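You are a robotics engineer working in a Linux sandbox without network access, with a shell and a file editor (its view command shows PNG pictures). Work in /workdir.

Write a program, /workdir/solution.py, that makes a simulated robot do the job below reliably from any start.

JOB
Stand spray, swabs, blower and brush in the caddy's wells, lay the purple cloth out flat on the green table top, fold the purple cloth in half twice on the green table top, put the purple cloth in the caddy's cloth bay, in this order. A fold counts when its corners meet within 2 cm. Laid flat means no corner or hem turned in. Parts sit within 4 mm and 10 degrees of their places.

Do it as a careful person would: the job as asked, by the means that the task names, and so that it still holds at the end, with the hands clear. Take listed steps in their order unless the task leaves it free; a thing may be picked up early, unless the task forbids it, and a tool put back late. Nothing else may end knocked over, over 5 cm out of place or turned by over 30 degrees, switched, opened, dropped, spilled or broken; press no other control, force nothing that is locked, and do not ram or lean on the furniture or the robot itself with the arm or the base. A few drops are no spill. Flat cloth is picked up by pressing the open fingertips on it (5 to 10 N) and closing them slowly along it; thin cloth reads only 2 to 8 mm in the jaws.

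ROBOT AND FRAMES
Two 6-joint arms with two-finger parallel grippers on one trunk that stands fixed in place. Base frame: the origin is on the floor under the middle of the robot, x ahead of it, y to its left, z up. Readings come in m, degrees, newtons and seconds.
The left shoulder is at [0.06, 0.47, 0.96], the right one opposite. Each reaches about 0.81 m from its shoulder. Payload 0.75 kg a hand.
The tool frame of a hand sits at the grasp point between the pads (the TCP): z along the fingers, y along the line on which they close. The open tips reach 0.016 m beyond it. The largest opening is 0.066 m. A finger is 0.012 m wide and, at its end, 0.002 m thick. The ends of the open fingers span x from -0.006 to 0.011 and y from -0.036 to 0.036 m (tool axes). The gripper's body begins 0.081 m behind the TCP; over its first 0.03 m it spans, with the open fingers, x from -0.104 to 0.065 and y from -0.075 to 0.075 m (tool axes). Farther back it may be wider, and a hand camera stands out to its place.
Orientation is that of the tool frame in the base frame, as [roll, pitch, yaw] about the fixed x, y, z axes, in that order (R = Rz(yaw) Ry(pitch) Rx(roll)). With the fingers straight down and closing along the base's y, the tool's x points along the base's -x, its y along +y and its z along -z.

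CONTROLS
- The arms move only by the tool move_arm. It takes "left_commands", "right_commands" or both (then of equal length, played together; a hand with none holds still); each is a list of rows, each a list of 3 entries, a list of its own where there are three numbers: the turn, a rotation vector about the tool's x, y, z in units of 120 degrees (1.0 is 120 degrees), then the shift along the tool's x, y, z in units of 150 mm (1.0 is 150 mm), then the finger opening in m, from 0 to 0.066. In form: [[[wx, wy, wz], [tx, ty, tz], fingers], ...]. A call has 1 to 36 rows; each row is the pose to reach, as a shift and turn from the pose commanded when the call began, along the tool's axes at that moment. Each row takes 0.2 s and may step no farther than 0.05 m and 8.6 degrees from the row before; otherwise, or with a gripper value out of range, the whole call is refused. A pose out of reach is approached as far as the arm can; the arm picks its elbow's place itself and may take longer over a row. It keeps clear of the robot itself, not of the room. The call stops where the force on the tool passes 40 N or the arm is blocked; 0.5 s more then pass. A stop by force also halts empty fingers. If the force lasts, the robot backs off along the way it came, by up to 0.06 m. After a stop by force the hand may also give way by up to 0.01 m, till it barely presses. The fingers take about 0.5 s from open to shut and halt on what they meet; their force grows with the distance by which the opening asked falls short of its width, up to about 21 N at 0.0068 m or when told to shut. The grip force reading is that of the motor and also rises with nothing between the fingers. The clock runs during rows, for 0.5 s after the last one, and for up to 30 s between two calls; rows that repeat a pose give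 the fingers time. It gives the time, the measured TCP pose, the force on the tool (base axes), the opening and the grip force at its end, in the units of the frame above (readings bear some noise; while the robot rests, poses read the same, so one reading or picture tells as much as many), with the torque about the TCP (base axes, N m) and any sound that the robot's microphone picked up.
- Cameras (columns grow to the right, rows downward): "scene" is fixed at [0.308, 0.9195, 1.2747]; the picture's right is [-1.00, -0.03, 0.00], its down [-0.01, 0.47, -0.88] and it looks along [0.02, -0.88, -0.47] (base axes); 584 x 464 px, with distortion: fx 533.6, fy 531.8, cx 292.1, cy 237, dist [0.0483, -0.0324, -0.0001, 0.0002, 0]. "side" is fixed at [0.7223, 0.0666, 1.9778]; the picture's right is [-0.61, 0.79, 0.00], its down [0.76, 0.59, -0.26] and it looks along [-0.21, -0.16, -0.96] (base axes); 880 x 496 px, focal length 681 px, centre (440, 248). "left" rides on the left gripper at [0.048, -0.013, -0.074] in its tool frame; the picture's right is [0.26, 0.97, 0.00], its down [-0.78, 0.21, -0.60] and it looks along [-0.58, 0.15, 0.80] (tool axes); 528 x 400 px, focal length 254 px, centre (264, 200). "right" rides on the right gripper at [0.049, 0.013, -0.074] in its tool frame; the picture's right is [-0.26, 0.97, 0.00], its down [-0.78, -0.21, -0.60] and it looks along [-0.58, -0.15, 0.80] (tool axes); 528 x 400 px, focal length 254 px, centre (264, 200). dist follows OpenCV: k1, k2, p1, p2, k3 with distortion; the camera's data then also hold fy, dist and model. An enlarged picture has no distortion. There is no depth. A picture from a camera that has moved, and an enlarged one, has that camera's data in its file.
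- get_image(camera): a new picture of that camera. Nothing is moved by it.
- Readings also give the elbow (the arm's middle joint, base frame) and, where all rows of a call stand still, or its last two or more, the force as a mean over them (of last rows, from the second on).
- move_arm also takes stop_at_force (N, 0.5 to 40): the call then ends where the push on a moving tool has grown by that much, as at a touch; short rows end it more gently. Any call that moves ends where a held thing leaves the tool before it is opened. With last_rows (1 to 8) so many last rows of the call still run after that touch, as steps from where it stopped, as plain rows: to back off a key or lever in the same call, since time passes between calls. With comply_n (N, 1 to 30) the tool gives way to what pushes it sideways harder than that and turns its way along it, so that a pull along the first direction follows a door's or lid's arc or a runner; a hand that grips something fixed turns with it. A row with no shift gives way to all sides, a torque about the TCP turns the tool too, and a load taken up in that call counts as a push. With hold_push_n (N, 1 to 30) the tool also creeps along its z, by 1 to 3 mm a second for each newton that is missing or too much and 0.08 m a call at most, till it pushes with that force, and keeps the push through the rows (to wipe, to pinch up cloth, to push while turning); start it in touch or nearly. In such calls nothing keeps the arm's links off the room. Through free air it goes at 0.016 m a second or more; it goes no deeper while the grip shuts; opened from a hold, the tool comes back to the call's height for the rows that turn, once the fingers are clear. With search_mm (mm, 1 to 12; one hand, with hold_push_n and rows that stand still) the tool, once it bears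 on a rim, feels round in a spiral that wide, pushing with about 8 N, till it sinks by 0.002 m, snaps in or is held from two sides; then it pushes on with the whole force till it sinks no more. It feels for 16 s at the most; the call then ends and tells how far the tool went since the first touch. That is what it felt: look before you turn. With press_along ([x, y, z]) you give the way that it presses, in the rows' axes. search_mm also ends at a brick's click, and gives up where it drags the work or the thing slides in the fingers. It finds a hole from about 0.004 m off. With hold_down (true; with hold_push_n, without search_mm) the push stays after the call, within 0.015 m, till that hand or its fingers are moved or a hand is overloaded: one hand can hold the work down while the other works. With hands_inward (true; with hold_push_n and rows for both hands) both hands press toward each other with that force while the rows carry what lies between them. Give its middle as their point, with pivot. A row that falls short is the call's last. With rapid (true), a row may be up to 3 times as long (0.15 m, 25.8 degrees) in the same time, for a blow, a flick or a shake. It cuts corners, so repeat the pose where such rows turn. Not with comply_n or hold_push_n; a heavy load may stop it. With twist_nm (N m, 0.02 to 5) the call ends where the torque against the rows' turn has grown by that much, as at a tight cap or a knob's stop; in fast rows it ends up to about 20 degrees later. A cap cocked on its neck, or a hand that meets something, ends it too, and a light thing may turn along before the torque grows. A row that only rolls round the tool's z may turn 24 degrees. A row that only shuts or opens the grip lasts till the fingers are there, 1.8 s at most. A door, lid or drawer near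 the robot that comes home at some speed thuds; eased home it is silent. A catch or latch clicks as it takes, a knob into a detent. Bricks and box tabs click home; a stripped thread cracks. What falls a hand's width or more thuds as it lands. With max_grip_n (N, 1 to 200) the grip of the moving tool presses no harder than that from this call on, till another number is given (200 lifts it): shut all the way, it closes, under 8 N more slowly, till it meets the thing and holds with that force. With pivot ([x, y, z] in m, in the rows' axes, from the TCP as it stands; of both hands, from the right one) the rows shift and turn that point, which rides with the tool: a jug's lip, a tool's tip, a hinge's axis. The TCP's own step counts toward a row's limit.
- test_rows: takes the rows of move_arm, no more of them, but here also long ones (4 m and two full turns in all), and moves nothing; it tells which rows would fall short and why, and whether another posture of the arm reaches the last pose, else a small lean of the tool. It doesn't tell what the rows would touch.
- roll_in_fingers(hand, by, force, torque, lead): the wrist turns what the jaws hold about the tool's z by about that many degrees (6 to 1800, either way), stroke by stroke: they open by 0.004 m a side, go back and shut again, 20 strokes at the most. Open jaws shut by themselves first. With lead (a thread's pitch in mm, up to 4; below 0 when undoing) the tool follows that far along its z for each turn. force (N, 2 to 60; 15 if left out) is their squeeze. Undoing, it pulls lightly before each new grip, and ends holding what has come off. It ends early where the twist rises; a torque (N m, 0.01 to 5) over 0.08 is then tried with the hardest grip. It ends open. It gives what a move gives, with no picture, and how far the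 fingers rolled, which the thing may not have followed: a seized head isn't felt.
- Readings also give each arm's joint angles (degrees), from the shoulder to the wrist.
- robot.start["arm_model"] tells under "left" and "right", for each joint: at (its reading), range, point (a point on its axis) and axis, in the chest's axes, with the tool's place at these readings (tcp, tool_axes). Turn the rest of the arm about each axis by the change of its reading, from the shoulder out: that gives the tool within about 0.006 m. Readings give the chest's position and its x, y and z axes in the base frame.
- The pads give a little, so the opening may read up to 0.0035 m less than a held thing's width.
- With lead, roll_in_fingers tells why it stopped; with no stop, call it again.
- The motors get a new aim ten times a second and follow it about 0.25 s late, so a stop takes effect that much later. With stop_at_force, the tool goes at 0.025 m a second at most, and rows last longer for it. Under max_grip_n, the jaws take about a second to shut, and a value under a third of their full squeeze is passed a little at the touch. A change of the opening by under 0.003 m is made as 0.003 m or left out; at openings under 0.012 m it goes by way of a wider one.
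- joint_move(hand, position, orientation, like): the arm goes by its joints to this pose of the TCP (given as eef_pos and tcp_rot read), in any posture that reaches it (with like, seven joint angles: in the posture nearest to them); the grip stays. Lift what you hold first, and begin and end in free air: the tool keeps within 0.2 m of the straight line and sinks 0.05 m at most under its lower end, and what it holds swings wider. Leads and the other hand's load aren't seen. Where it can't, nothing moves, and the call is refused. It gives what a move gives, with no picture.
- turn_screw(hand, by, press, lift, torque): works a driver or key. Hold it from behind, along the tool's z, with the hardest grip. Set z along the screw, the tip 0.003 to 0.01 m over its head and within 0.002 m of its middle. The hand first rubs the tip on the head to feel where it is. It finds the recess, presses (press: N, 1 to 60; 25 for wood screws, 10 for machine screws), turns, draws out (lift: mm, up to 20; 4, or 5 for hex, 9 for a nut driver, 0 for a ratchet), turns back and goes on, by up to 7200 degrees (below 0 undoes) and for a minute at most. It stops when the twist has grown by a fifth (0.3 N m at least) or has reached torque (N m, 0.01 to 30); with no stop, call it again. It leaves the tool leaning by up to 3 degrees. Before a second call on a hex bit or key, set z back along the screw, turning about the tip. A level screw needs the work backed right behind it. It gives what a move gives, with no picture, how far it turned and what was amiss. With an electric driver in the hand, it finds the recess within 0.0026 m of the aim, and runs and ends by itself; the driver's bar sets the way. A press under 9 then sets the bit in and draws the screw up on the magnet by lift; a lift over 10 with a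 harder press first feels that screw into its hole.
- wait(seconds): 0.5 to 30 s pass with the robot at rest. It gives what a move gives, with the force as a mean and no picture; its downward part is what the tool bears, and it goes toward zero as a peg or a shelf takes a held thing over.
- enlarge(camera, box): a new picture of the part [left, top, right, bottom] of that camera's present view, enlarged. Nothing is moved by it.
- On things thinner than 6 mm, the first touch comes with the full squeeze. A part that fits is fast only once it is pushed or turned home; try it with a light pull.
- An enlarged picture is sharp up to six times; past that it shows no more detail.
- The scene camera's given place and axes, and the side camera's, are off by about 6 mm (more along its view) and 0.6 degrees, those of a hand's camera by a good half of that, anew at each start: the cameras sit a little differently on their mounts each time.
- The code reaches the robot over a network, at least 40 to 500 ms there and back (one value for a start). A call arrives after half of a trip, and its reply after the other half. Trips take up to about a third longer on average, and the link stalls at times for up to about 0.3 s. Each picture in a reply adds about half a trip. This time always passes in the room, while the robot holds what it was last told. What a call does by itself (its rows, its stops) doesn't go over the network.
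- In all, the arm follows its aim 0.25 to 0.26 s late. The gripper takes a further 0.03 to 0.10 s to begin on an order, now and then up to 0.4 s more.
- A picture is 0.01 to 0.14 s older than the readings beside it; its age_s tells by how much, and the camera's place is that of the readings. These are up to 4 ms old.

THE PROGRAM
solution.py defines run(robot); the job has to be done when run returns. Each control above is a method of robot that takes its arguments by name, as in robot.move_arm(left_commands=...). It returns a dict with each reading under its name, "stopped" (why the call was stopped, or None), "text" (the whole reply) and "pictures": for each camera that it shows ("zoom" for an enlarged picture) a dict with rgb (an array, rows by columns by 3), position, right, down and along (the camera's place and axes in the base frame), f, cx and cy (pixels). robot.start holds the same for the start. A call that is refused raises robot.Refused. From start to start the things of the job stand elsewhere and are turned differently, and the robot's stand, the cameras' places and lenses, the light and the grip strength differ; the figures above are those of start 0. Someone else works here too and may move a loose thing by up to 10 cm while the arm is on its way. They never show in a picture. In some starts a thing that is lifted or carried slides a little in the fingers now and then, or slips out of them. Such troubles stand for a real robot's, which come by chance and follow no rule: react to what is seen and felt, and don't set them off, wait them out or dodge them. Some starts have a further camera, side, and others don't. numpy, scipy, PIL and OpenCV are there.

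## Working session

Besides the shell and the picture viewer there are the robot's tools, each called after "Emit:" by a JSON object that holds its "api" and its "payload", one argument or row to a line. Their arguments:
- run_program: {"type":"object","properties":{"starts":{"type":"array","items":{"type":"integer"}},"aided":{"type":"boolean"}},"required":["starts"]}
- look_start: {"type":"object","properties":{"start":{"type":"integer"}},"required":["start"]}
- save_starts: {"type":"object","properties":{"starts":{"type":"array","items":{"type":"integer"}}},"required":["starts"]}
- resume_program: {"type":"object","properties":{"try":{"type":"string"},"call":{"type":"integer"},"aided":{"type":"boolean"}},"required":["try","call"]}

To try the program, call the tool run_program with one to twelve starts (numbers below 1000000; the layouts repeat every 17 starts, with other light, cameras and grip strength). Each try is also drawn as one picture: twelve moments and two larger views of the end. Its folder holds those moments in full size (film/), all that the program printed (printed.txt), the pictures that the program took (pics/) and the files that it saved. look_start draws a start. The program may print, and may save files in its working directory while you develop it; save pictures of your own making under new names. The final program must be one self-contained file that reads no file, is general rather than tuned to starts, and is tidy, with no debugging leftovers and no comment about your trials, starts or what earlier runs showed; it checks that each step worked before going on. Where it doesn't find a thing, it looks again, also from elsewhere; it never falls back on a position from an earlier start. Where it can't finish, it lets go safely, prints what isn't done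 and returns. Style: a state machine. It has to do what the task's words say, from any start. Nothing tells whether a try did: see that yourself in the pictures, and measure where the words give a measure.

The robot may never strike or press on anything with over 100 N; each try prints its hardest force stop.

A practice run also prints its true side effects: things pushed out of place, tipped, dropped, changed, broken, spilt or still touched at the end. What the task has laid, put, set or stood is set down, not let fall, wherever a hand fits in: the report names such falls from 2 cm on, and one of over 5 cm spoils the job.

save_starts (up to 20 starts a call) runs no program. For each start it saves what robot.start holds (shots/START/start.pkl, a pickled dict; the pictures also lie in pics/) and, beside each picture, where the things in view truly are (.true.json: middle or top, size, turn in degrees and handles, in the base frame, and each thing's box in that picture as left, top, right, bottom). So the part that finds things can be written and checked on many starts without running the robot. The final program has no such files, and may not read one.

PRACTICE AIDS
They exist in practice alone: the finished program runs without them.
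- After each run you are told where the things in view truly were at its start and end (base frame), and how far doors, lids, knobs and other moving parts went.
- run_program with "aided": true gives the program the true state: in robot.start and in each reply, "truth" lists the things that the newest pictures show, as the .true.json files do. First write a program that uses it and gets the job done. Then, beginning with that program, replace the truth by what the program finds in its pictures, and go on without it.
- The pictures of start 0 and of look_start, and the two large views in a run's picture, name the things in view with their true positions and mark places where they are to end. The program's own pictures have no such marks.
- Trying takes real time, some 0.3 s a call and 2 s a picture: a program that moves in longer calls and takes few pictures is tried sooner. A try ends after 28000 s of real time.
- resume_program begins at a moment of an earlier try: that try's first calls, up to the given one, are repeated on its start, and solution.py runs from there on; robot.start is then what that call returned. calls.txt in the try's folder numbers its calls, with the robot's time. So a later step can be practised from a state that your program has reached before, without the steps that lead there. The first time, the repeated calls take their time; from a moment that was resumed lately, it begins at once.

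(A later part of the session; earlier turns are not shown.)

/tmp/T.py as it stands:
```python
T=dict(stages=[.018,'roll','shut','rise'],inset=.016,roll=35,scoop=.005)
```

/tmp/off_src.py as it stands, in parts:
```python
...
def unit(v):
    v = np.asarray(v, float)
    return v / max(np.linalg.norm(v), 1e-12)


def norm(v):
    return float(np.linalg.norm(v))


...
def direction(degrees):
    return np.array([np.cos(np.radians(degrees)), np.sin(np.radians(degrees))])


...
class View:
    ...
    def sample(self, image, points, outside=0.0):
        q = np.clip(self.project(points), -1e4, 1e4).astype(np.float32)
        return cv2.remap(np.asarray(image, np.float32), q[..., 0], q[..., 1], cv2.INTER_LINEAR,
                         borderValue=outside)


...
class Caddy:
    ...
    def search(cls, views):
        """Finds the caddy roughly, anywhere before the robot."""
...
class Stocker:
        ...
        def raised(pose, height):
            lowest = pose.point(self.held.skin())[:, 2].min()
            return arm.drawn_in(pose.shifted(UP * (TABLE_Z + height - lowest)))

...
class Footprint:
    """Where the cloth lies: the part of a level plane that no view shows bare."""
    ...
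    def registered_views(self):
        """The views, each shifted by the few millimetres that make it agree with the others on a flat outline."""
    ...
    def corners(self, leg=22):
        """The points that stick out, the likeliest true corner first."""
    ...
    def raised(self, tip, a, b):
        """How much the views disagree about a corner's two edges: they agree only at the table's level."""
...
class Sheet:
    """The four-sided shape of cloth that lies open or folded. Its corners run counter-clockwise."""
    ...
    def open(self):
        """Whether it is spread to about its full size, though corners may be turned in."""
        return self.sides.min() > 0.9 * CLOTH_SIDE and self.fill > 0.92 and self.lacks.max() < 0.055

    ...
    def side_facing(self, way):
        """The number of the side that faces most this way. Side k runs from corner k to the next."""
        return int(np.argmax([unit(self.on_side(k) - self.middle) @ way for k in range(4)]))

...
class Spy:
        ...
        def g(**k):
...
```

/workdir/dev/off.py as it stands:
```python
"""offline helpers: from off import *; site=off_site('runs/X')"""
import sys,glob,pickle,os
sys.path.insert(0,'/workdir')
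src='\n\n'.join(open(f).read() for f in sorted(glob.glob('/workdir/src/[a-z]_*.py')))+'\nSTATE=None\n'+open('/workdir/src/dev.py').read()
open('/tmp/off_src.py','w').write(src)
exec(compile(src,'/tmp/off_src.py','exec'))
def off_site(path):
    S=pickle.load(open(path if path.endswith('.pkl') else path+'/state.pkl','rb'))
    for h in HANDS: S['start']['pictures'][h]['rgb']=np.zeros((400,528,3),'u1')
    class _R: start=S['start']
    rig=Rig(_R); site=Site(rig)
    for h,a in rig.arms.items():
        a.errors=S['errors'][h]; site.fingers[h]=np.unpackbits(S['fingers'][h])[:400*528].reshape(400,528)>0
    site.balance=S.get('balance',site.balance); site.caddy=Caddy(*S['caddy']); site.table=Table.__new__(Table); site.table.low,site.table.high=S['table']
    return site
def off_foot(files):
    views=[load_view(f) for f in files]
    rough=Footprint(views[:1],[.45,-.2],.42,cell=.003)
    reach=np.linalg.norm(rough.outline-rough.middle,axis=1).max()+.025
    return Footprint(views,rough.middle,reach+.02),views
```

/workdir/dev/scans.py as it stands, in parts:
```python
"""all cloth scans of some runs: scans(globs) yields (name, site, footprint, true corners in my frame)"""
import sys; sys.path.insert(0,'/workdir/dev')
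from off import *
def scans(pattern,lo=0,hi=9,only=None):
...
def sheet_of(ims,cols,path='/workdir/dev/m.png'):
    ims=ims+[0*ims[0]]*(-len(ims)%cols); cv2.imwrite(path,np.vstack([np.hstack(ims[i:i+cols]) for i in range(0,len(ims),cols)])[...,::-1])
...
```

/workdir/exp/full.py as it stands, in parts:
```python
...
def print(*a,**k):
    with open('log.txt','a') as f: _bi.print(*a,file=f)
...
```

```bash
cd /workdir; for r in runs/0[5-9]*; do f=$r/log.txt; [ -f $f ] || f=$r/printed.txt; grep -q widths $f 2>/dev/null && echo "$(basename $r): $(grep -E 'widths|pairs' $f | sed -E 's/.*widths/w/; s/.*pairs/P/' | tr -d '\n' | cut -c1-330)"; done
```

```text
051_start0: P [143, 184, 197, 265, 304, 400]P [144, 185, 193, 265, 302, 399]P [168, 218, 231, 262, 289, 333]P [208, 216, 227, 262, 306, 340]P [208, 217, 224, 258, 305, 336]P [264, 271, 288, 304, 396, 402]P [264, 275, 287, 302, 398, 400]P [264, 271, 287, 302, 394, 401]P [301, 303, 304, 308, 423, 437]P [298, 303, 303, 308, 420, 437]P [300, 30
051_start11: P [302, 309, 312, 313, 428, 446]w [0.0016, 0.0022]P [4, 13, 305, 307, 318, 321]w [0.0031, 0.0033]P [2, 2, 3, 47, 47, 48]w [0.003, 0.0029]P [8, 10, 10, 15, 19, 22]
051_start3: P [301, 305, 308, 314, 427, 442]P [298, 305, 309, 314, 425, 442]P [299, 307, 309, 310, 423, 442]P [303, 307, 307, 309, 424, 442]P [303, 304, 307, 309, 422, 442]P [302, 308, 313, 314, 436, 438]w [0.0017, 0.0017]P [2, 16, 309, 310, 317, 318]w [0.008, 0.0025]P [4, 16, 19, 24, 26, 41]w [0.0023, 0.0087]P [19, 20, 43, 57, 59, 69]
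051_start7: P [272, 297, 300, 310, 409, 423]P [296, 300, 307, 310, 423, 434]w [0.0016, 0.0019]P [33, 33, 284, 307, 315, 336]w [0.0066, 0.0026]P [13, 21, 23, 80, 85, 92]w [0.0021, 0.003]P [9, 16, 26, 32, 33, 34]
051_start9: P [277, 301, 304, 313, 420, 425]P [270, 301, 305, 311, 419, 421]P [273, 304, 305, 311, 415, 429]P [272, 302, 305, 310, 412, 429]P [259, 306, 307, 311, 406, 430]P [259, 307, 308, 310, 404, 432]P [263, 296, 302, 309, 394, 431]P [284, 303, 303, 308, 424, 424]P [308, 309, 311, 311, 436, 440]P [307, 309, 311, 312, 437, 440]w [0.0018,
056_start11: P [4, 13, 305, 307, 318, 321]w [0.0018, 0.0019]P [47, 56, 118, 152, 162, 189]
061_start11: P [4, 13, 305, 307, 318, 321]w [0.0026, 0.0023]P [7, 17, 18, 19, 20, 23]
063_start11: P [4, 13, 305, 307, 318, 321]w [0.0026, 0.0026]P [2, 14, 16, 16, 17, 21]
064_start11: P [4, 13, 305, 307, 318, 321]w [0.0025, 0.0026]P [4, 16, 18, 19, 27, 27]w [0.0069, 0.0039]P [2, 7, 9, 13, 15, 16]
066_start11: P [4, 13, 305, 307, 318, 321]w [0.0025, 0.0025]P [4, 19, 21, 26, 44, 45]
068_start11: P [4, 13, 305, 307, 318, 321]P [9, 10, 11, 31, 34, 40]w [0.0025, 0.0032]P [13, 15, 15, 17, 21, 31]
069_start11: P [4, 13, 305, 307, 318, 321]P [3, 13, 13, 15, 18, 20]w [0.0026, 0.0076]P [14, 48, 114, 121, 141, 145]
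075_start11: P [3, 13, 13, 15, 18, 20]w [0.0027, 0.0029]P [6, 13, 17, 18, 19, 21]
077_start18: P [231, 289, 290, 309, 395, 396]P [229, 295, 296, 308, 393, 404]P [289, 304, 308, 311, 427, 430]w [0.0018, 0.0021]P [11, 15, 308, 309, 315, 316]P [8, 11, 11, 13, 14, 20]w [0.0024, 0.0028]P [6, 12, 13, 14, 17, 26]
077_start19: P [229, 283, 302, 304, 334, 445]P [230, 278, 296, 309, 329, 446]P [299, 305, 306, 308, 422, 439]w [0.0019, 0.0016]P [10, 19, 299, 307, 312, 320]P [15, 22, 24, 195, 198, 203]w [0.0024, 0.0016]P [23, 35, 39, 49, 68, 68]
077_start20: P [300, 306, 310, 312, 424, 444]w [0.0019, 0.0019]P [5, 12, 301, 304, 312, 315]P [8, 13, 14, 17, 20, 21]w [0.0024, 0.003]P [8, 13, 16, 21, 22, 22]
077_start21: P [232, 243, 301, 312, 376, 399]P [288, 301, 304, 305, 415, 432]P [300, 308, 308, 314, 434, 436]w [0.0019, 0.0017]P [8, 10, 308, 311, 313, 316]P [7, 14, 17, 21, 22, 25]w [0.0024, 0.0086]P [59, 69, 118, 146, 181, 197]
077_start22: P [167, 251, 256, 303, 305, 419]P [192, 261, 281, 307, 310, 436]P [234, 296, 304, 306, 389, 415]P [276, 301, 307, 307, 419, 423]P [304, 306, 310, 311, 432, 439]w [0.0018, 0.0018]P [9, 29, 297, 303, 315, 321]P [15, 21, 24, 29, 30, 32]w [0.0026, 0.0091]P [19, 20, 34, 51, 53, 70]
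077_start29: P [168, 277, 294, 295, 302, 441]P [290, 305, 306, 308, 412, 443]P [300, 305, 306, 312, 422, 443]P [301, 309, 311, 312, 428, 444]w [0.0018, 0.0018]P [4, 8, 307, 309, 314, 316]P [8, 11, 17, 211, 216, 221]P [155, 173, 216, 221, 230, 295]P [164, 193, 225, 227, 306, 380]P [254, 262, 262, 306, 374, 392]P [259, 262, 280, 305, 372, 408]
077_start31: P [286, 288, 295, 304, 385, 442]P [282, 292, 301, 301, 386, 443]P [254, 294, 296, 301, 388, 421]P [246, 294, 297, 305, 389, 417]P [275, 289, 291, 308, 380, 440]P [276, 281, 300, 311, 383, 440]P [283, 287, 302, 311, 392, 443]P [270, 289, 297, 310, 399, 425]P [292, 298, 298, 304, 399, 443]P [298, 298, 300, 304, 405, 443]P [298, 29
080_start11: w [0.0023, 0.0024]
082_start11: w [0.0029, 0.008]
083_start11: w [0.0083, 0.0027]
084_start18: P [133, 168, 299, 314, 315, 366]P [114, 161, 274, 285, 293, 328]P [146, 250, 291, 307, 317, 400]P [161, 215, 291, 316, 317, 390]P [304, 304, 307, 309, 430, 436]P [299, 305, 307, 309, 430, 432]w [0.0018, 0.0021]P [13, 31, 298, 307, 316, 326]w [0.0021, 0.0088]P [37, 60, 60, 69, 101, 121]P [21, 57, 76, 85, 126, 131]
084_start23: P [168, 171, 247, 304, 307, 307]P [277, 279, 307, 309, 393, 433]P [292, 298, 307, 309, 419, 433]P [292, 300, 307, 309, 420, 433]P [299, 302, 302, 304, 421, 432]w [0.0017, 0.0015]P [3, 32, 298, 301, 314, 316]w [0.0024, 0.0029]P [12, 14, 19, 30, 32, 33]w [0.0026, 0.0031]P [4, 13, 14, 36, 36, 39]
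084_start30: P [156, 204, 238, 288, 295, 360]P [174, 240, 247, 297, 307, 419]P [174, 238, 250, 298, 305, 422]P [293, 302, 308, 313, 423, 437]P [297, 302, 307, 312, 425, 436]w [0.0016, 0.0019]P [5, 18, 301, 304, 306, 309]w [0.0024, 0.0024]P [14, 21, 34, 34, 42, 59]w [0.0024, 0.0024]P [7, 30, 37, 41, 67, 69]
085_start11: w [0.0095, 0.0106]
089_start11: P [4, 13, 305, 307, 318, 321]w [0.0021, 0.0089]P [23, 55, 58, 70, 97, 117]w [0.0022, 0.0087]P [14, 28, 88, 95, 116, 122]
```

```bash
cd /workdir; cat > /tmp/v2.py <<'EOF'
import sys; sys.path.insert(0,'/workdir/dev')
from scans import *
r=lambda a:(np.array(a)*1e3).round().astype(int).tolist()
ims=[]
for pat in ['runs/077*','runs/084*']:
  for n,s,fp,t in scans(pat,lo=.975,hi=1.1):
    fp=Footprint(fp.registered_views(),fp.middle,len(fp.mask)*.0005); sh=Sheet(fp)
    k=sh.side_facing(direction(90)); a,bb=sh.corners[(k+1)%4],sh.corners[k]; u=unit(bb-a); v=np.array([u[1],-u[0]])
    o=[(k+1+i)%4 for i in range(4)]
    T=np.array([t[np.linalg.norm(t[:,:2]-c,axis=1).argmin()] for c in sh.corners[o]])
    L=np.c_[(T[:,:2]-sh.corners[o])@u,(T[:,:2]-sh.corners[o])@v,T[:,2]-.74]
    print(n,'%.3f'%(fp.area/.0961),r(sh.sides[o]),'dev',r(L),'l',r(sh.lacks[o]),'r',r(sh.raised[o]))
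    row=[]
    for c in sh.corners[o][2:]:
        m=c+unit(sh.middle-c)*.035; g=np.linspace(.045,-.045,200); P=np.stack(np.broadcast_arrays(m[0]+g[:,None],m[1]+g[None],.742),-1)
        best=max(fp.views,key=lambda v:v.sample(~v.hidden,P).mean()+v.f*1e-6)
        im=np.ascontiguousarray(np.clip(best.sample(best.rgb,P)*1.6,0,255).astype('u1'))
        for p in T: cv2.circle(im,(int((.045-(p[1]-m[1]))/.09*200),int((.045-(p[0]-m[0]))/.09*200)),3,(255,255,0),1)
        row.append(im)
    im=np.hstack(row[::-1]); cv2.putText(im,n,(2,12),0,.45,(255,255,255),1); ims.append(im)
sheet_of(ims[:24],4)
EOF
python /tmp/v2.py
```

```text
077_18:4 0.995 [309, 315, 312, 299] dev [[-2, 4, 1], [-3, -1, 5], [-9, -2, 12], [-12, -2, 3]] l [6, 3, 3, 4] r [1, 1, 4, 0]
077_20:2 0.989 [299, 310, 312, 309] dev [[-2, -3, 1], [0, -2, 1], [0, -2, 1], [1, 4, 2]] l [0, 6, 4, 3] r [0, 1, 2, 1]
077_21:4 0.999 [308, 313, 300, 313] dev [[0, 6, 9], [2, 6, 1], [-11, 15, 1], [-4, 1, 1]] l [2, 5, -1, 1] r [0, 1, 1, 2]
077_22:6 1.007 [311, 308, 311, 311] dev [[-2, 2, 1], [2, -5, 10], [0, 1, 6], [-2, 2, 1]] l [3, 8, -1, 0] r [0, 2, 2, 0]
084_18:8 1.009 [307, 313, 307, 316] dev [[-5, 3, 1], [-8, -1, 1], [-11, -4, 1], [-14, -1, 1]] l [5, 5, 5, 3] r [1, 1, 1, 1]
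084_18:9 1.001 [315, 300, 306, 316] dev [[-5, 4, 1], [-10, -1, 1], [-11, -2, 1], [-15, 0, 1]] l [6, 4, 3, 3] r [0, 1, 1, 1]
084_19:8 0.986 [307, 311, 299, 314] dev [[-1, 2, 1], [-8, -4, 4], [-11, 1, 2], [-6, -2, 3]] l [5, 4, 7, 0] r [1, 1, 1, 1]
084_19:15 0.983 [304, 307, 320, 307] dev [[-7, 3, 2], [-11, -1, 1], [-23, -50, 1], [-6, 9, 3]] l [2, 1, 26, 3] r [2, 1, 2, 0]
084_19:16 0.988 [302, 311, 304, 314] dev [[-4, 2, 1], [-8, 0, 1], [-8, 0, 1], [-9, 5, 1]] l [2, 3, 6, 7] r [2, 3, 2, 0]
084_22:7 0.998 [304, 317, 307, 312] dev [[-3, 1, 1], [3, -3, 10], [-11, -1, 1], [-5, -6, 5]] l [1, 5, 10, -2] r [1, 2, 1, 0]
084_30:6 0.983 [311, 308, 297, 313] dev [[2, 9, 1], [0, -1, 3], [-1, 0, 9], [2, 0, 1]] l [11, 2, 0, 2] r [4, 1, 2, 1]
```

View /workdir/dev/m.png

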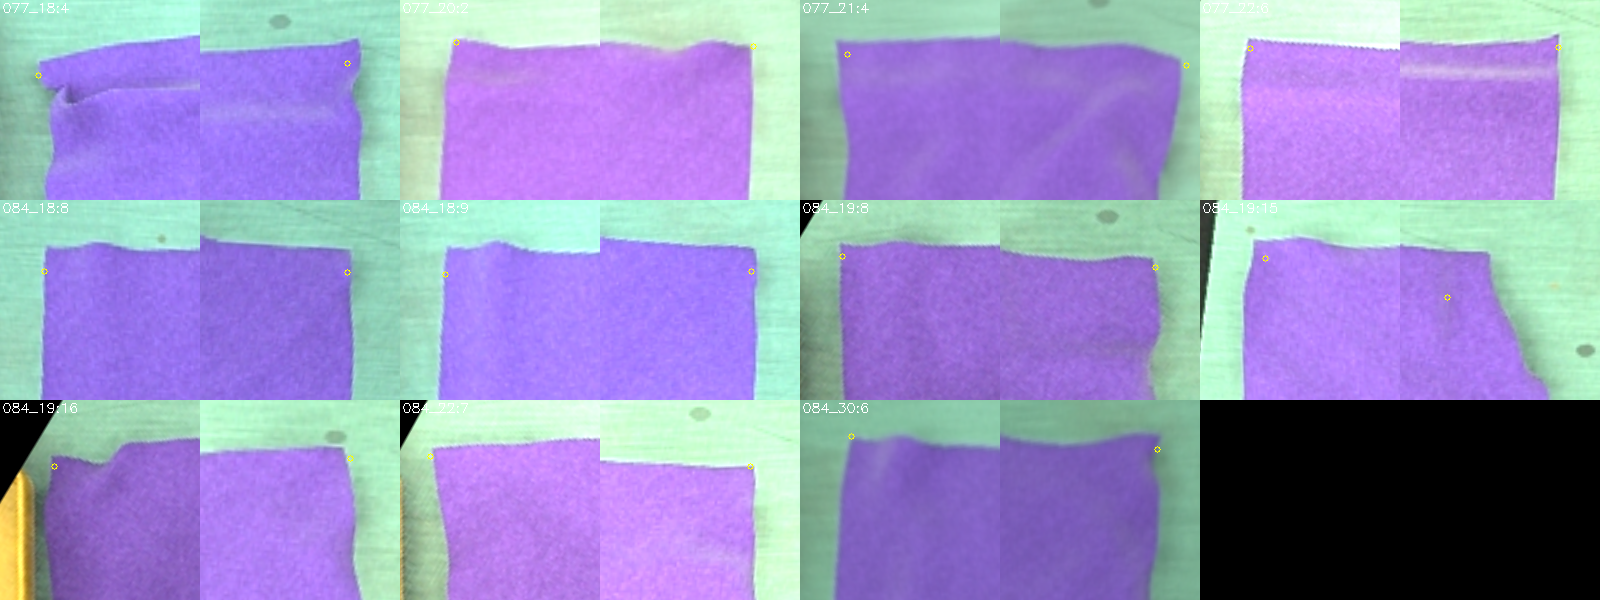

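```bash
cd /workdir; ls -t exp | tr '\n' ' '; echo; grep -l "wait(" exp/*.py | tr '\n' ' '; echo; grep -il "iron\|crease\|relax" exp/*.py dev/*.py *.md 2>/dev/null | tr '\n' ' '; ls; ls runs | cut -d_ -f1 | uniq -c | awk '{printf "%s:%s ",$2,$1}'
```

```text
r1.py T.py q5.py q6.py q4.py var.py q3.py q2.py q1.py q0.py res.py p7.py full.py p6.py r2.py p5.py p4.py p3.py p2.py p1.py t1.py r.py common.py s1.py three.py e14.py i4.py i3.py i2.py i1.py e13.py two.py e12.py e11.py e10.py e9.py e8.py e7.py e6.py e5.py e5lib.py e4.py e3.py e2.py e1.py 
exp/common.py exp/e2.py exp/s1.py 
exp/three.py dev/t_held22.py NOTES.md NOTES.md
build.py
dev
exp
pics
runs
shots
solution.py
src
start0
states
003:1 004:3 005:2 006:2 007:1 008:1 009:1 010:1 011:1 012:1 013:1 014:1 015:1 016:1 017:1 018:1 019:1 020:1 021:1 022:1 023:3 024:3 025:4 026:2 027:1 028:1 029:1 030:1 031:1 032:1 033:1 034:1 035:1 036:1 037:1 038:1 039:1 040:1 041:1 042:1 043:1 044:1 045:1 046:1 047:1 048:1 049:12 050:2 051:12 052:2 053:1 054:1 055:1 056:1 057:1 058:1 059:1 060:1 061:1 062:1 063:1 064:1 065:1 066:1 067:1 068:1 069:1 070:1 071:1 072:1 073:1 074:1 075:1 076:1 077:12 078:1 079:1 080:1 081:1 082:1 083:1 084:12 085:1 086:1 087:1 088:1 089:1 090:1 
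```

```bash
cd /workdir; grep -E "snap|sheet|scan d|^[a-z]" runs/077_start22/log.txt | sed -n '/LAY\|spread/,$p' | tail -42 | cut -c1-220
```

```text
spread  call 268 t 489.4 real 19.0
  snap 9 hang [[0.394, -0.28, 0.805], [0.381, -0.322, 1.098], [0.391, -0.009, 1.091], [0.391, -0.008, 0.82]] 0.06 1.114 {}
  snap 10 laid [[0.27, -0.308, 0.705], [0.518, -0.323, 0.773], [0.516, -0.014, 0.742], [0.262, -0.024, 0.706]] 0.78 0.788 {}
inspect  call 296 t 555.9 real 22.6
   scan d011 area 0.97  open 0.93 [[313, -297, 1], [613, -319, 14], [619, -12, 1], [312, -21, 2]]
     sheet [304, 310, 287, 316] fill 1.01 lacks [6, 1, 6, -2] raised [4, 2, 2, 2] at [316, -303] pairs [276, 301, 307, 307, 419, 423]
spread  call 305 t 578.6 real 23.1
  snap 12 hang [[0.394, -0.008, 0.81], [0.358, -0.304, 0.808], [0.388, -0.325, 1.068], [0.387, -0.011, 1.07]] 0.06 1.096 {}
  snap 13 laid [[0.277, -0.008, 0.709], [0.263, -0.313, 0.706], [0.522, -0.327, 0.746], [0.516, -0.017, 0.745]] 0.79 0.774 {}
inspect  call 334 t 653.1 real 27.4
   scan d014 area 1.01  open 0.97 [[319, -2, 1], [315, -306, 10], [621, -321, 6], [630, -11, 1]]
     sheet [311, 311, 309, 311] fill 1.00 lacks [0, 3, 8, -1] raised [1, 0, 2, 1] at [313, -311] pairs [304, 306, 310, 311, 432, 439]
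fold  call 343 t 675.7 real 27.8
  snap 15 ridge [[0.327, 0.003, 0.741], [0.32, -0.304, 0.75], [0.605, -0.324, 0.745], [0.615, -0.007, 0.742]] 0.92 0.754 {}
  snap 16 ridge [[0.331, 0.004, 0.741], [0.32, -0.303, 0.75], [0.603, -0.323, 0.745], [0.615, -0.01, 0.741]] 0.91 0.755 {}
  snap 17 up [[0.463, -0.002, 0.768], [0.433, -0.305, 0.764], [0.455, -0.319, 0.761], [0.463, -0.005, 0.762]] 0.1 0.919 {}
  snap 18 down [[0.318, -0.161, 0.743], [0.621, -0.152, 0.759], [0.639, -0.138, 0.741], [0.325, -0.167, 0.741]] 0.47 0.781 {}
inspect  call 374 t 728.3 real 30.6
   scan d019 area 0.51  open 0.51 [[324, -163, 3], [626, -152, 19], [644, -139, 1], [330, -170, 1]]
     sheet [163, 316, 146, 321] fill 1.00 lacks [10, 0, -4, 2] raised [7, 2, 3, 2] at [326, -163] pairs [9, 29, 297, 303, 315, 321]
fold  call 383 t 751.2 real 31.1
  snap 20 ridge [[0.327, -0.157, 0.763], [0.603, -0.157, 0.76], [0.625, -0.143, 0.741], [0.323, -0.155, 0.753]] 0.48 0.763 {}
  snap 21 ridge [[0.333, -0.161, 0.764], [0.589, -0.161, 0.758], [0.616, -0.144, 0.741], [0.328, -0.151, 0.756]] 0.46 0.764 {}
  snap 24 up [[0.344, -0.161, 0.884], [0.503, -0.155, 0.758], [0.532, -0.137, 0.741], [0.339, -0.152, 0.878]] 0.32 0.888 {}
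  snap 25 down [[0.497, -0.16, 0.768], [0.503, -0.154, 0.741], [0.531, -0.137, 0.741], [0.493, -0.151, 0.763]] 0.25 0.769 {}
  snap 26 open [[0.506, -0.156, 0.78], [0.503, -0.155, 0.746], [0.532, -0.137, 0.741], [0.491, -0.151, 0.771]] 0.25 0.78 {}
  snap 27 smoothed [[0.528, -0.159, 0.743], [0.498, -0.147, 0.742], [0.526, -0.135, 0.741], [0.512, -0.161, 0.746]] 0.27 0.763 {}
  snap 28 smoothed [[0.525, -0.153, 0.743], [0.495, -0.141, 0.741], [0.523, -0.129, 0.741], [0.51, -0.155, 0.746]] 0.27 0.76 {}
inspect  call 430 t 826.1 real 36.2
   scan d029 area 0.28  open 0.27 [[531, -154, 3], [501, -142, 1], [529, -130, 1], [516, -156, 6]]
     sheet [171, 167, 155, 164] fill 0.99 lacks [4, 17, -1, 4] raised [2, 1, 2, 3] at [373, -147] pairs [15, 21, 24, 29, 30, 32]
stow  call 438 t 843.5 real 36.6
  snap 30 ridge [[0.513, -0.15, 0.744], [0.481, -0.14, 0.741], [0.511, -0.129, 0.741], [0.491, -0.156, 0.746]] 0.24 0.764 {}
  snap 31 ridge [[0.512, -0.15, 0.744], [0.482, -0.14, 0.743], [0.512, -0.13, 0.741], [0.486, -0.157, 0.746]] 0.24 0.771 {}
  snap 32 up [[0.384, -0.14, 0.799], [0.376, -0.138, 0.824], [0.362, -0.115, 0.787], [0.389, -0.149, 0.826]] 0.06 0.958 {}
  snap 33 down [[0.559, 0.056, 0.745], [0.536, 0.081, 0.745], [0.52, 0.092, 0.746], [0.569, 0.045, 0.76]] 0.19 0.793 {}
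check_bay  call 465 t 897.9 real 45.1
   scan d034 area 0.24  open 0.23 [[564, 55, 5], [541, 80, 5], [525, 91, 6], [575, 44, 18]]
     sheet [157, 156, 138, 159] fill 1.01 lacks [3, 8, 0, 3] raised [2, 1, 2, 1] at [443, 52] pairs [19, 20, 34, 51, 53, 70]
check_wells  call 473 t 911.8 real 45.5
next_thing  call 479 t 923.9 real 45.8
finish  call 479 t 923.9 real 45.8
```

```bash
cd /workdir; cat exp/common.py | head -40; cat exp/q0.py exp/T.py exp/q5.py exp/res.py exp/r1.py; ls states
```

```text
def tcorners(site): return DEV.mine(site,DEV.truth['purple cloth']['own_corners'])
def best_axes(site,hand,tips,inward=None,leans=(0,10,20,30,40,46),both=True):
    arm=site.arms[hand]; b=arm.bearing(tips[0])
    for lean in leans:
        yaws=[b] if inward is None else sorted([inward,inward+180][:1+both],key=lambda y:abs(wrap(y-b)))
        for yaw in yaws:
            for sg in (1,-1):
                R=hand_axes(yaw,lean*sg)
                if all(site.allows(hand,tip_pose(at(t,TABLE_Z-.005),R),tip_pose(at(t,TABLE_Z+.05),R)) for t in tips) and (R@(HAND_BODY-TIP).T)[2].min()>.012: return R
    raise Trouble('no axes')
def pinch(site,hand,xy,R,w=0.025,push=6,rows=2,tag=None,lift=.035):
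    rig=site.rig; arm=site.arms[hand]
    above=tip_pose(at(xy,TABLE_Z+.05),R); site.travel(hand,above,opening=w,height=TABLE_Z+.12)
    low=tip_pose(at(xy,TABLE_Z+.008),R); rig.go(hand,low,step=.02); rig.settle(hand,low)
    r=rig.send({hand:[(arm.aim,w)]*5},hold_push_n=push,press_along=(-UP@arm.aim.R).tolist()); t0=arm.pose.tip
    if tag: DEV.save(tag+'_pre',rig.look(hand).rgb)
    r=rig.set_fingers({hand:0},rows=rows,hold_push_n=push,press_along=(-UP@arm.aim.R).tolist()); t1=arm.pose.tip
    rig.go(hand,rig.aimed(hand).shifted(UP*lift),step=.02); arm.aim=arm.read
    print('pinch',hand,'off',((t0-low.tip)*1000).round(),((t1-low.tip)*1000).round(),((arm.pose.tip-low.tip)*1000).round(),arm.width,arm.squeeze,rig.reply['stopped'])
    if tag: DEV.save(tag+'_post',rig.look(hand).rgb)
    return arm.squeeze>10
def overhead(site,hand,target,offset,height):
    arm=site.arms[hand]; line=arm.mount.R@unit([0,.2,1])
    for h in np.arange(height,.25,-.04):
        eye=at(target[:2]+offset*h,TABLE_Z+h); look=unit(at(target,TABLE_Z)-eye)
        for sp in (150,120,90,-90,-120,-150,0):
            R=hand_axes(arm.bearing(eye)+sp); d=R@line
            R=turn(unit(np.cross(d,look))*np.arccos(d@look))@R; pose=Pose(eye-R@arm.mount.p,R)
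            if site.allows(hand,pose): return pose
def scan(site,mid,tag='scan',half=.27):
    views=[]
    ring=np.array([at(mid[:2]+half*direction(a),TABLE_Z) for a in range(0,360,45)])
    for a in (180,300,60):
        pose=overhead(site,'right',mid,.27*direction(a)+[-.08,0],.5)
        site.travel('right',pose,opening=OPEN); views.append(site.look('right',ring)); 
    DEV.truth.update({t['name']:t for t in site.rig.robot.wait(seconds=.5).get('truth',[])})
    for v in views: DEV.view(tag,v)
    fp=Footprint(views,mid,half); DEV.foot(tag,fp,site)
    T=tcorners(site)
    print(tag,'area %.2f'%(fp.area/.09),fp.whole,'open',DEV.truth['purple cloth']['lies_open'],T.round(3).tolist())
def q_setup(robot):
    robot=Spy(robot); site=dev_site(robot); DEV.t0=_time.time()
    for n in SHAPES: site.things[n]=Thing(n,site.caddy.well(n,Caddy.FLOOR_Z))
    H=ClothHands(site); F=Folder(Spreader(H)); robot.get_image(camera='scene')
    C=DEV.mine(site,DEV.truth['purple cloth']['own_corners'])
    return robot,site,H,F,C
def q_true(site):
    return (DEV.mine(site,DEV.truth['purple cloth']['own_corners'])*1e3-[0,0,740]).round().astype(int).tolist()
def q_close(site,hand,tag,r=.045):
    a=site.arms[hand]; t=a.pose.tip
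    v=site.look(hand,t+np.array([[r,r,0],[-r,-r,0],[r,-r,0],[-r,r,0]])*.75)
    DEV.save(tag,np.clip(v.rgb*1.4,0,255)); print('  ',tag,'w %.4f'%a.width,(t*1e3-[0,0,740]).round(1),'slope %.3f'%a.pose.R[2,1],a.force,q_true(site))
TR=[(.043,0,0),(.066,-4,0),(.066,4,0),(.043,-7,.003),(.043,7,-.003),(.066,0,.003)]
def run(robot):
    robot,site,H,F,C=q_setup(robot); arm=site.arms['right']; site.use('right')
    def true(): robot.get_image(camera='scene'); return np.array(q_true(site))
    for gap,cells,dx in TR:
        C=true(); mid=(C[[0,1]].mean(0)[:2])/1e3; along=unit((C[1]+C[2]-C[0]-C[3])[:2]); place=mid+(dx+cells*.01405)*along+.024*direction(heading(along)+90)
        R=hand_axes(heading(along)-90,10); R=turn(.028*unit(np.cross(R[:,1],UP)))@R; pose=tip_pose(at(place,TABLE_Z),R)
        H.touch('right',pose,gap,8,.0015); H.even_out('right'); miss=(arm.pose.tip-pose.tip)[:2]@along*1e3
        def tell(tag):
            D=true()-C; print(tag,'w',arm.width,'F',arm.squeeze,'near',D[[0,3],0],'far',D[[1,2],0],end=' | ')
        print((gap,cells,dx),'miss %.1f'%miss,end=' ')
        st=site.rig.send({'right':[(arm.aim,w) for w in np.linspace(gap,.017,round((gap-.017)/.005)+1)[1:]]}); tell('g')
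        H.hover('right'); site.rig.set_fingers({'right':.007},rows=3); tell('7')
        site.rig.set_fingers({'right':.003},rows=1); site.rig.set_fingers({'right':0.},rows=1); tell('0')
        H.rise(.03,'right'); tell('up')
        site.rig.go('right',tip_pose(at(arm.pose.tip,TABLE_Z+.008),arm.pose.R),step=.02); H.pressing('right',[((0,0),0.)]*5,8)
        H.pressing('right',[((0,0),w) for w in (.015,.03,.045,gap+.003)],8); H.rise(.03,'right'); D=true()-C
        print(D[:,0],'real %.1f'%((_time.time()-DEV.t0)/60))
# resumed job: FOLDS = folds done so far, STEPS = how many states to run
def dev_resume(robot,folds,steps):
    robot=Spy(robot); site=dev_site(robot); DEV.t0=_time.time(); DEV.trail=['inspect']
    job=Job.__new__(Job); Job.__init__.__globals__['Site'],keep=(lambda rig:site),Site
    Job.__init__.__globals__['Rig'],keep2=(lambda r:None),Rig
    job.__init__(robot); Job.__init__.__globals__['Site']=keep; Job.__init__.__globals__['Rig']=keep2
    for n in SHAPES: site.things[n]=Thing(n,site.caddy.well(n,Caddy.FLOOR_Z)); job.stocker.seated.append(n)
    DEV.job=job; job.folds=folds; robot.get_image(camera='scene'); job.hands.middle=DEV.mine(site,DEV.truth['purple cloth']['centre'])[:2]
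    def hook(job,state):
        DEV.trail.append(state.__name__)
        if len(DEV.trail)>steps+1: raise TimeUp()
        print(state.__name__,'call',DEV.calls,'real %.1f'%((_time.time()-DEV.t0)/60))
    DEV.state=hook
    try: job.run(job.inspect)
    except TimeUp: pass
def run(robot):
    print('clock',_time.strftime('%H:%M:%S')); dev_resume(robot,1,5); print('clock',_time.strftime('%H:%M:%S'))
0.pkl
051_11.pkl
12.pkl
2.pkl
3.pkl
4.pkl
8.pkl
```

```bash
cd /workdir; cat > dev/hems.py <<'EOF'
import sys,re,glob,ast,numpy as np
for r in sorted(sum([glob.glob('runs/'+p) for p in sys.argv[1:]],[])):
    f=glob.glob(r+'/log.txt') or glob.glob(r+'/printed.txt'); last=''; pin=[]
    for l in open(f[0]):
        if re.match(r'\s+pinch (left|right)',l): pin.append(l.split()[1][0]+':'+re.search(r'yaw \S+ lean \S+',l)[0].replace('yaw ','y').replace(' lean ','l'))
        if 'laid' in l and 'snap' not in l: last='LAY'+l.split()[1][0]+' '+' '.join(pin[-2:])+' '+(re.search(r'short \S+',l) or [''])[0]
        elif re.match(r'\s+snap \d+ laid',l) and not last.startswith('LAY'): last='LAY '+' '.join(pin[-2:])
        elif 'smoothed' in l: last+=' sm'
        elif 'shift' in l or 'nearer' in l: last+=' sh'
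        m=re.search(r'scan d(\d+) area (\S+).*open (\S+) (\[\[.*\]\])',l)
        if m:
            C=np.array(ast.literal_eval(m[4]),float)
            if float(m[3])>=.9:
                a=np.degrees(np.arctan2(*(C[:,:2]-C[:,:2].mean(0)).T[::-1])); o=np.argsort((a-90)%360); D=C[o]
                print(r[5:],m[1],m[2],m[3],'ids',''.join(map(str,o)),'near/right/far/left',np.linalg.norm(D-np.roll(D,-1,0),axis=1).round().astype(int),'z',D[:,2].astype(int),last)
            last=''
EOF
python dev/hems.py '051*' '077*' '084*' | cut -c1-170
```

```text
051_start0 024 0.97 0.93 ids 3012 near/right/far/left [301 308 303 305] z [1 1 6 9] LAYF l:y-21l43 r:y15l30 short 0.132
051_start0 025 0.96 0.93 ids 3012 near/right/far/left [298 308 303 304] z [1 1 6 9]  sm
051_start0 026 0.98 0.95 ids 3012 near/right/far/left [307 311 304 300] z [ 1  1  6 10]  sh
051_start0 027 0.98 0.94 ids 3012 near/right/far/left [305 306 305 300] z [ 1  1  6 11] 
051_start1 011 0.94 0.91 ids 1230 near/right/far/left [313 259 309 262] z [ 1  1  8 10] LAYT l:y-89l10 r:y91l0 short 0.108
051_start1 017 0.93 0.9 ids 1230 near/right/far/left [310 261 309 260] z [ 1  6 12  8] LAYT l:y-84l20 r:y95l0 short 0.108
051_start11 004 1.01 0.97 ids 0123 near/right/far/left [302 309 313 312] z [1 1 1 1] LAYF l:y-90l30 r:y32l0 short 0.060
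051_start12 020 1.00 0.97 ids 2103 near/right/far/left [307 302 309 314] z [ 1 12  6  1] LAYF l:y33l20 r:y4l30 short 0.024
051_start12 021 1.00 0.97 ids 2103 near/right/far/left [307 302 309 314] z [ 1 10  6  1]  sm
051_start3 004 0.99 0.96 ids 0123 near/right/far/left [301 308 305 314] z [2 1 1 2] LAYF l:y-77l37 r:y96l10 short 0.060
051_start3 005 0.99 0.95 ids 0123 near/right/far/left [298 309 305 314] z [2 1 1 2]  sm
051_start3 008 1.00 0.97 ids 1230 near/right/far/left [309 310 299 307] z [1 1 2 1] LAYF l:y-6l20 r:y9l43 short 0.060
051_start3 009 1.00 0.97 ids 1230 near/right/far/left [309 308 303 307] z [1 1 1 1]  sm
051_start3 010 1.00 0.97 ids 1230 near/right/far/left [309 308 303 304] z [1 1 1 1]  sm
051_start3 013 1.00 0.96 ids 2301 near/right/far/left [308 302 313 314] z [1 1 5 1] LAYF l:y4l30 r:y20l37 short 0.060
051_start4 011 0.93 0.91 ids 0321 near/right/far/left [313 267 307 261] z [ 2  1  3 12] LAYT l:y-98l0 r:y79l10 short 0.060
051_start4 014 0.93 0.91 ids 1230 near/right/far/left [314 263 307 260] z [ 1  1  7 10] LAYT l:y-92l0 r:y86l10 short 0.060
051_start7 004 0.96 0.93 ids 0123 near/right/far/left [300 271 296 310] z [3 1 1 4] LAYF l:y-96l37 r:y82l20 short 0.024
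051_start7 005 0.97 0.93 ids 0123 near/right/far/left [300 295 307 310] z [3 1 4 4]  sm
051_start7 006 0.98 0.95 ids 0123 near/right/far/left [305 306 305 307] z [1 1 5 4] 
051_start8 014 0.98 0.95 ids 2103 near/right/far/left [298 309 314 302] z [3 1 1 1] LAYF l:y-10l37 r:y15l37 short 0.180
051_start8 015 0.97 0.96 ids 2103 near/right/far/left [303 310 312 302] z [3 1 1 1] 
051_start8 016 0.98 0.95 ids 2103 near/right/far/left [306 308 304 305] z [3 1 1 1]  sm
051_start8 017 0.99 0.96 ids 2103 near/right/far/left [311 307 303 307] z [3 1 1 1]  sm
051_start8 018 0.99 0.96 ids 2103 near/right/far/left [312 307 301 308] z [3 1 1 1]  sm
051_start9 004 0.95 0.93 ids 0123 near/right/far/left [277 304 301 313] z [ 1 -1  5  4] LAYF l:y-72l30 r:y105l20 short 0.120
051_start9 005 0.93 0.92 ids 0123 near/right/far/left [270 305 301 311] z [1 1 6 4] 
051_start9 008 0.94 0.92 ids 1230 near/right/far/left [305 311 304 273] z [1 1 1 1] LAYF l:y-2l20 r:y8l43 short 0.120
051_start9 009 0.93 0.91 ids 1230 near/right/far/left [302 310 305 272] z [1 1 1 1]  sm
051_start9 010 0.94 0.92 ids 1230 near/right/far/left [306 311 307 259] z [1 1 1 1] 
051_start9 011 0.95 0.93 ids 1230 near/right/far/left [307 308 310 259] z [1 1 2 1]  sh
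051_start9 017 0.92 0.9 ids 3012 near/right/far/left [303 303 284 308] z [1 1 1 1] LAYF l:y2l20 r:y11l30 short 0.120
051_start9 020 1.00 0.97 ids 0123 near/right/far/left [308 309 311 311] z [1 1 9 1] LAYF l:y-2l30 r:y-1l30 short 0.120
051_start9 021 1.00 0.98 ids 0123 near/right/far/left [312 311 309 307] z [ 1  1 10  1] 
051_start9 022 1.00 0.98 ids 0123 near/right/far/left [314 308 307 310] z [ 1  0 10  1] 
077_start18 008 1.00 0.96 ids 1230 near/right/far/left [304 308 311 289] z [ 1  5 12  3] LAYF l:y2l30 r:y21l37 short 0.108
077_start19 009 0.97 0.95 ids 2301 near/right/far/left [298 305 308 307] z [1 1 1 1] LAYF l:y-18l37 r:y29l43 short 0.120
077_start20 004 0.99 0.96 ids 0123 near/right/far/left [300 310 306 312] z [1 1 1 2] LAYF l:y-99l10 r:y99l37 short 0.060
077_start21 007 0.95 0.9 ids 1230 near/right/far/left [304 305 288 301] z [1 9 1 1] LAYF l:y-11l0 r:y15l43 short 0.060
077_start21 010 1.00 0.97 ids 2301 near/right/far/left [308 300 314 308] z [9 1 1 1] LAYF l:y-2l20 r:y14l43 short 0.060
077_start22 011 0.97 0.93 ids 3012 near/right/far/left [276 301 307 307] z [ 2  1 14  1] LAYF l:y2l30 r:y16l43 short 0.072
077_start22 014 1.01 0.97 ids 0123 near/right/far/left [304 306 310 311] z [ 1 10  6  1] LAYF l:y-0l20 r:y15l37 short 0.072
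077_start23 015 0.95 0.93 ids 2103 near/right/far/left [307 299 258 296] z [1 1 1 1] LAYF l:y-0l20 r:y-1l10 short 0.072
077_start23 016 0.94 0.93 ids 2103 near/right/far/left [308 299 254 297] z [2 1 1 1]  sm
077_start23 019 0.93 0.91 ids 1032 near/right/far/left [307 305 304 258] z [1 1 1 1] LAYF l:y-3l10 r:y14l10 short 0.072
077_start23 022 0.93 0.9 ids 0321 near/right/far/left [307 252 298 306] z [1 1 1 1] LAYF l:y-10l20 r:y12l10 short 0.072
077_start23 023 0.96 0.94 ids 0321 near/right/far/left [311 281 307 311] z [1 1 3 1]  sm
077_start23 024 0.96 0.94 ids 0321 near/right/far/left [311 279 304 311] z [1 1 4 1]  sm
077_start29 006 0.98 0.94 ids 2301 near/right/far/left [306 305 308 290] z [1 5 1 1] LAYF l:y-13l37 r:y47l20 short 0.012
077_start29 007 0.99 0.94 ids 2301 near/right/far/left [306 305 312 300] z [1 5 1 1]  sm
077_start29 008 0.99 0.96 ids 2301 near/right/far/left [311 309 312 301] z [1 5 1 1] 
077_start29 035 0.97 0.94 ids 2103 near/right/far/left [307 262 255 262] z [7 4 1 1] LAYF l:y70l30 r:y1l20 short 0.012
077_start29 036 0.97 0.94 ids 2103 near/right/far/left [305 281 259 262] z [6 4 1 1]  sm sm
077_start30 022 0.95 0.92 ids 0321 near/right/far/left [299 296 301 309] z [ 1  1 13  1] LAYF l:y-2l37 r:y13l37 short 0.120
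077_start30 023 0.96 0.94 ids 0321 near/right/far/left [304 301 298 306] z [ 1  1 15  1]  sh
077_start31 006 0.96 0.93 ids 2301 near/right/far/left [285 288 295 304] z [1 1 1 2] LAYF l:y50l10 r:y4l20 short 0.000
077_start31 007 0.95 0.93 ids 2301 near/right/far/left [282 291 301 301] z [1 1 1 4]  sm sm
077_start31 008 0.94 0.91 ids 2301 near/right/far/left [254 294 301 296] z [1 1 1 4] 
077_start31 009 0.94 0.91 ids 2301 near/right/far/left [246 294 305 297] z [1 1 1 5]  sm
077_start31 012 0.94 0.91 ids 2301 near/right/far/left [289 308 291 275] z [1 1 1 1] LAYF l:y-78l30 r:y81l0 short 0.000
077_start31 013 0.95 0.93 ids 2301 near/right/far/left [301 310 281 276] z [1 2 1 1]  sm sm
077_start31 014 0.97 0.94 ids 2301 near/right/far/left [301 312 287 283] z [1 4 1 1]  sh
077_start31 020 0.97 0.94 ids 0123 near/right/far/left [303 298 298 292] z [ 1 11  2  1] LAYF l:y9l20 r:y16l20 short 0.000
077_start31 021 0.97 0.94 ids 0123 near/right/far/left [303 298 299 298] z [ 1 11  2  1]  sm
077_start31 022 0.97 0.94 ids 0123 near/right/far/left [303 298 298 301] z [ 1 11  2  1]  sm
084_start18 020 1.01 0.97 ids 0123 near/right/far/left [304 309 304 307] z [1 1 1 1] LAYF l:y93l10 r:y64l37 short 0.192
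084_start18 021 1.00 0.97 ids 0123 near/right/far/left [309 299 304 306] z [1 1 1 1] 
084_start19 017 0.99 0.95 ids 2301 near/right/far/left [302 308 301 309] z [1 4 2 3] LAYF l:y96l30 r:y51l37 short 0.192
084_start19 018 0.97 0.94 ids 2301 near/right/far/left [296 307 297 304] z [1 4 2 2] 
084_start19 020 0.96 0.92 ids 2301 near/right/far/left [300 294 307 301] z [1 4 3 3]  sh
084_start19 021 0.95 0.92 ids 2301 near/right/far/left [297 308 307 284] z [1 4 2 4]  sh
084_start19 022 0.94 0.91 ids 2301 near/right/far/left [295 307 307 284] z [1 3 2 4]  sm
084_start19 026 0.96 0.93 ids 3012 near/right/far/left [294 299 256 311] z [3 1 1 3] LAYF l:y88l20 r:y64l37 short 0.192
084_start19 027 0.97 0.93 ids 3012 near/right/far/left [294 293 258 311] z [3 1 1 2]  sm
084_start19 028 0.98 0.95 ids 3012 near/right/far/left [301 296 262 307] z [2 1 1 3]  sh
084_start19 032 0.99 0.96 ids 0123 near/right/far/left [299 311 299 310] z [1 1 1 1] LAYF r:y48l37 r:y48l37 short 0.192
084_start19 034 0.95 0.91 ids 0123 near/right/far/left [310 279 303 301] z [1 1 1 1] 
084_start19 035 0.98 0.95 ids 0123 near/right/far/left [307 306 299 300] z [1 1 1 1]  sh
084_start19 036 0.98 0.95 ids 0123 near/right/far/left [308 304 299 299] z [1 1 1 1]  sm
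084_start22 016 1.00 0.96 ids 2301 near/right/far/left [300 304 312 310] z [ 1 10  1  5] LAYF l:y93l0 r:y55l37 short 0.168
084_start22 018 0.99 0.95 ids 2301 near/right/far/left [309 302 310 296] z [1 9 1 3] 
084_start22 020 0.96 0.92 ids 2301 near/right/far/left [310 300 315 277] z [1 9 1 3] 
084_start23 009 0.99 0.96 ids 2301 near/right/far/left [277 280 307 309] z [ 1 20 10  1] LAYF l:y88l30 r:y83l20 short 0.132
084_start23 010 0.98 0.96 ids 2301 near/right/far/left [293 299 307 309] z [ 1 24 10  1]  sm
084_start23 011 0.98 0.95 ids 2301 near/right/far/left [293 301 307 309] z [ 1 21 10  1]  sm
084_start23 012 0.98 0.95 ids 2301 near/right/far/left [299 301 302 304] z [ 1 21  9  1] 
084_start30 011 0.98 0.95 ids 2301 near/right/far/left [293 308 302 313] z [1 3 9 1] LAYF l:y84l30 r:y65l37 short 0.168
084_start30 012 0.98 0.96 ids 2301 near/right/far/left [302 307 298 312] z [1 3 9 1] 
084_start31 009 0.96 0.93 ids 2301 near/right/far/left [289 271 233 288] z [ 1 30  1  1] LAYF l:y82l10 r:y100l10 short 0.012
084_start31 010 0.96 0.93 ids 2301 near/right/far/left [310 297 230 283] z [ 1 11  1  1]  sm sm
084_start31 030 0.93 0.9 ids 2301 near/right/far/left [276 290 244 238] z [ 1 22 14  2]  sh
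```

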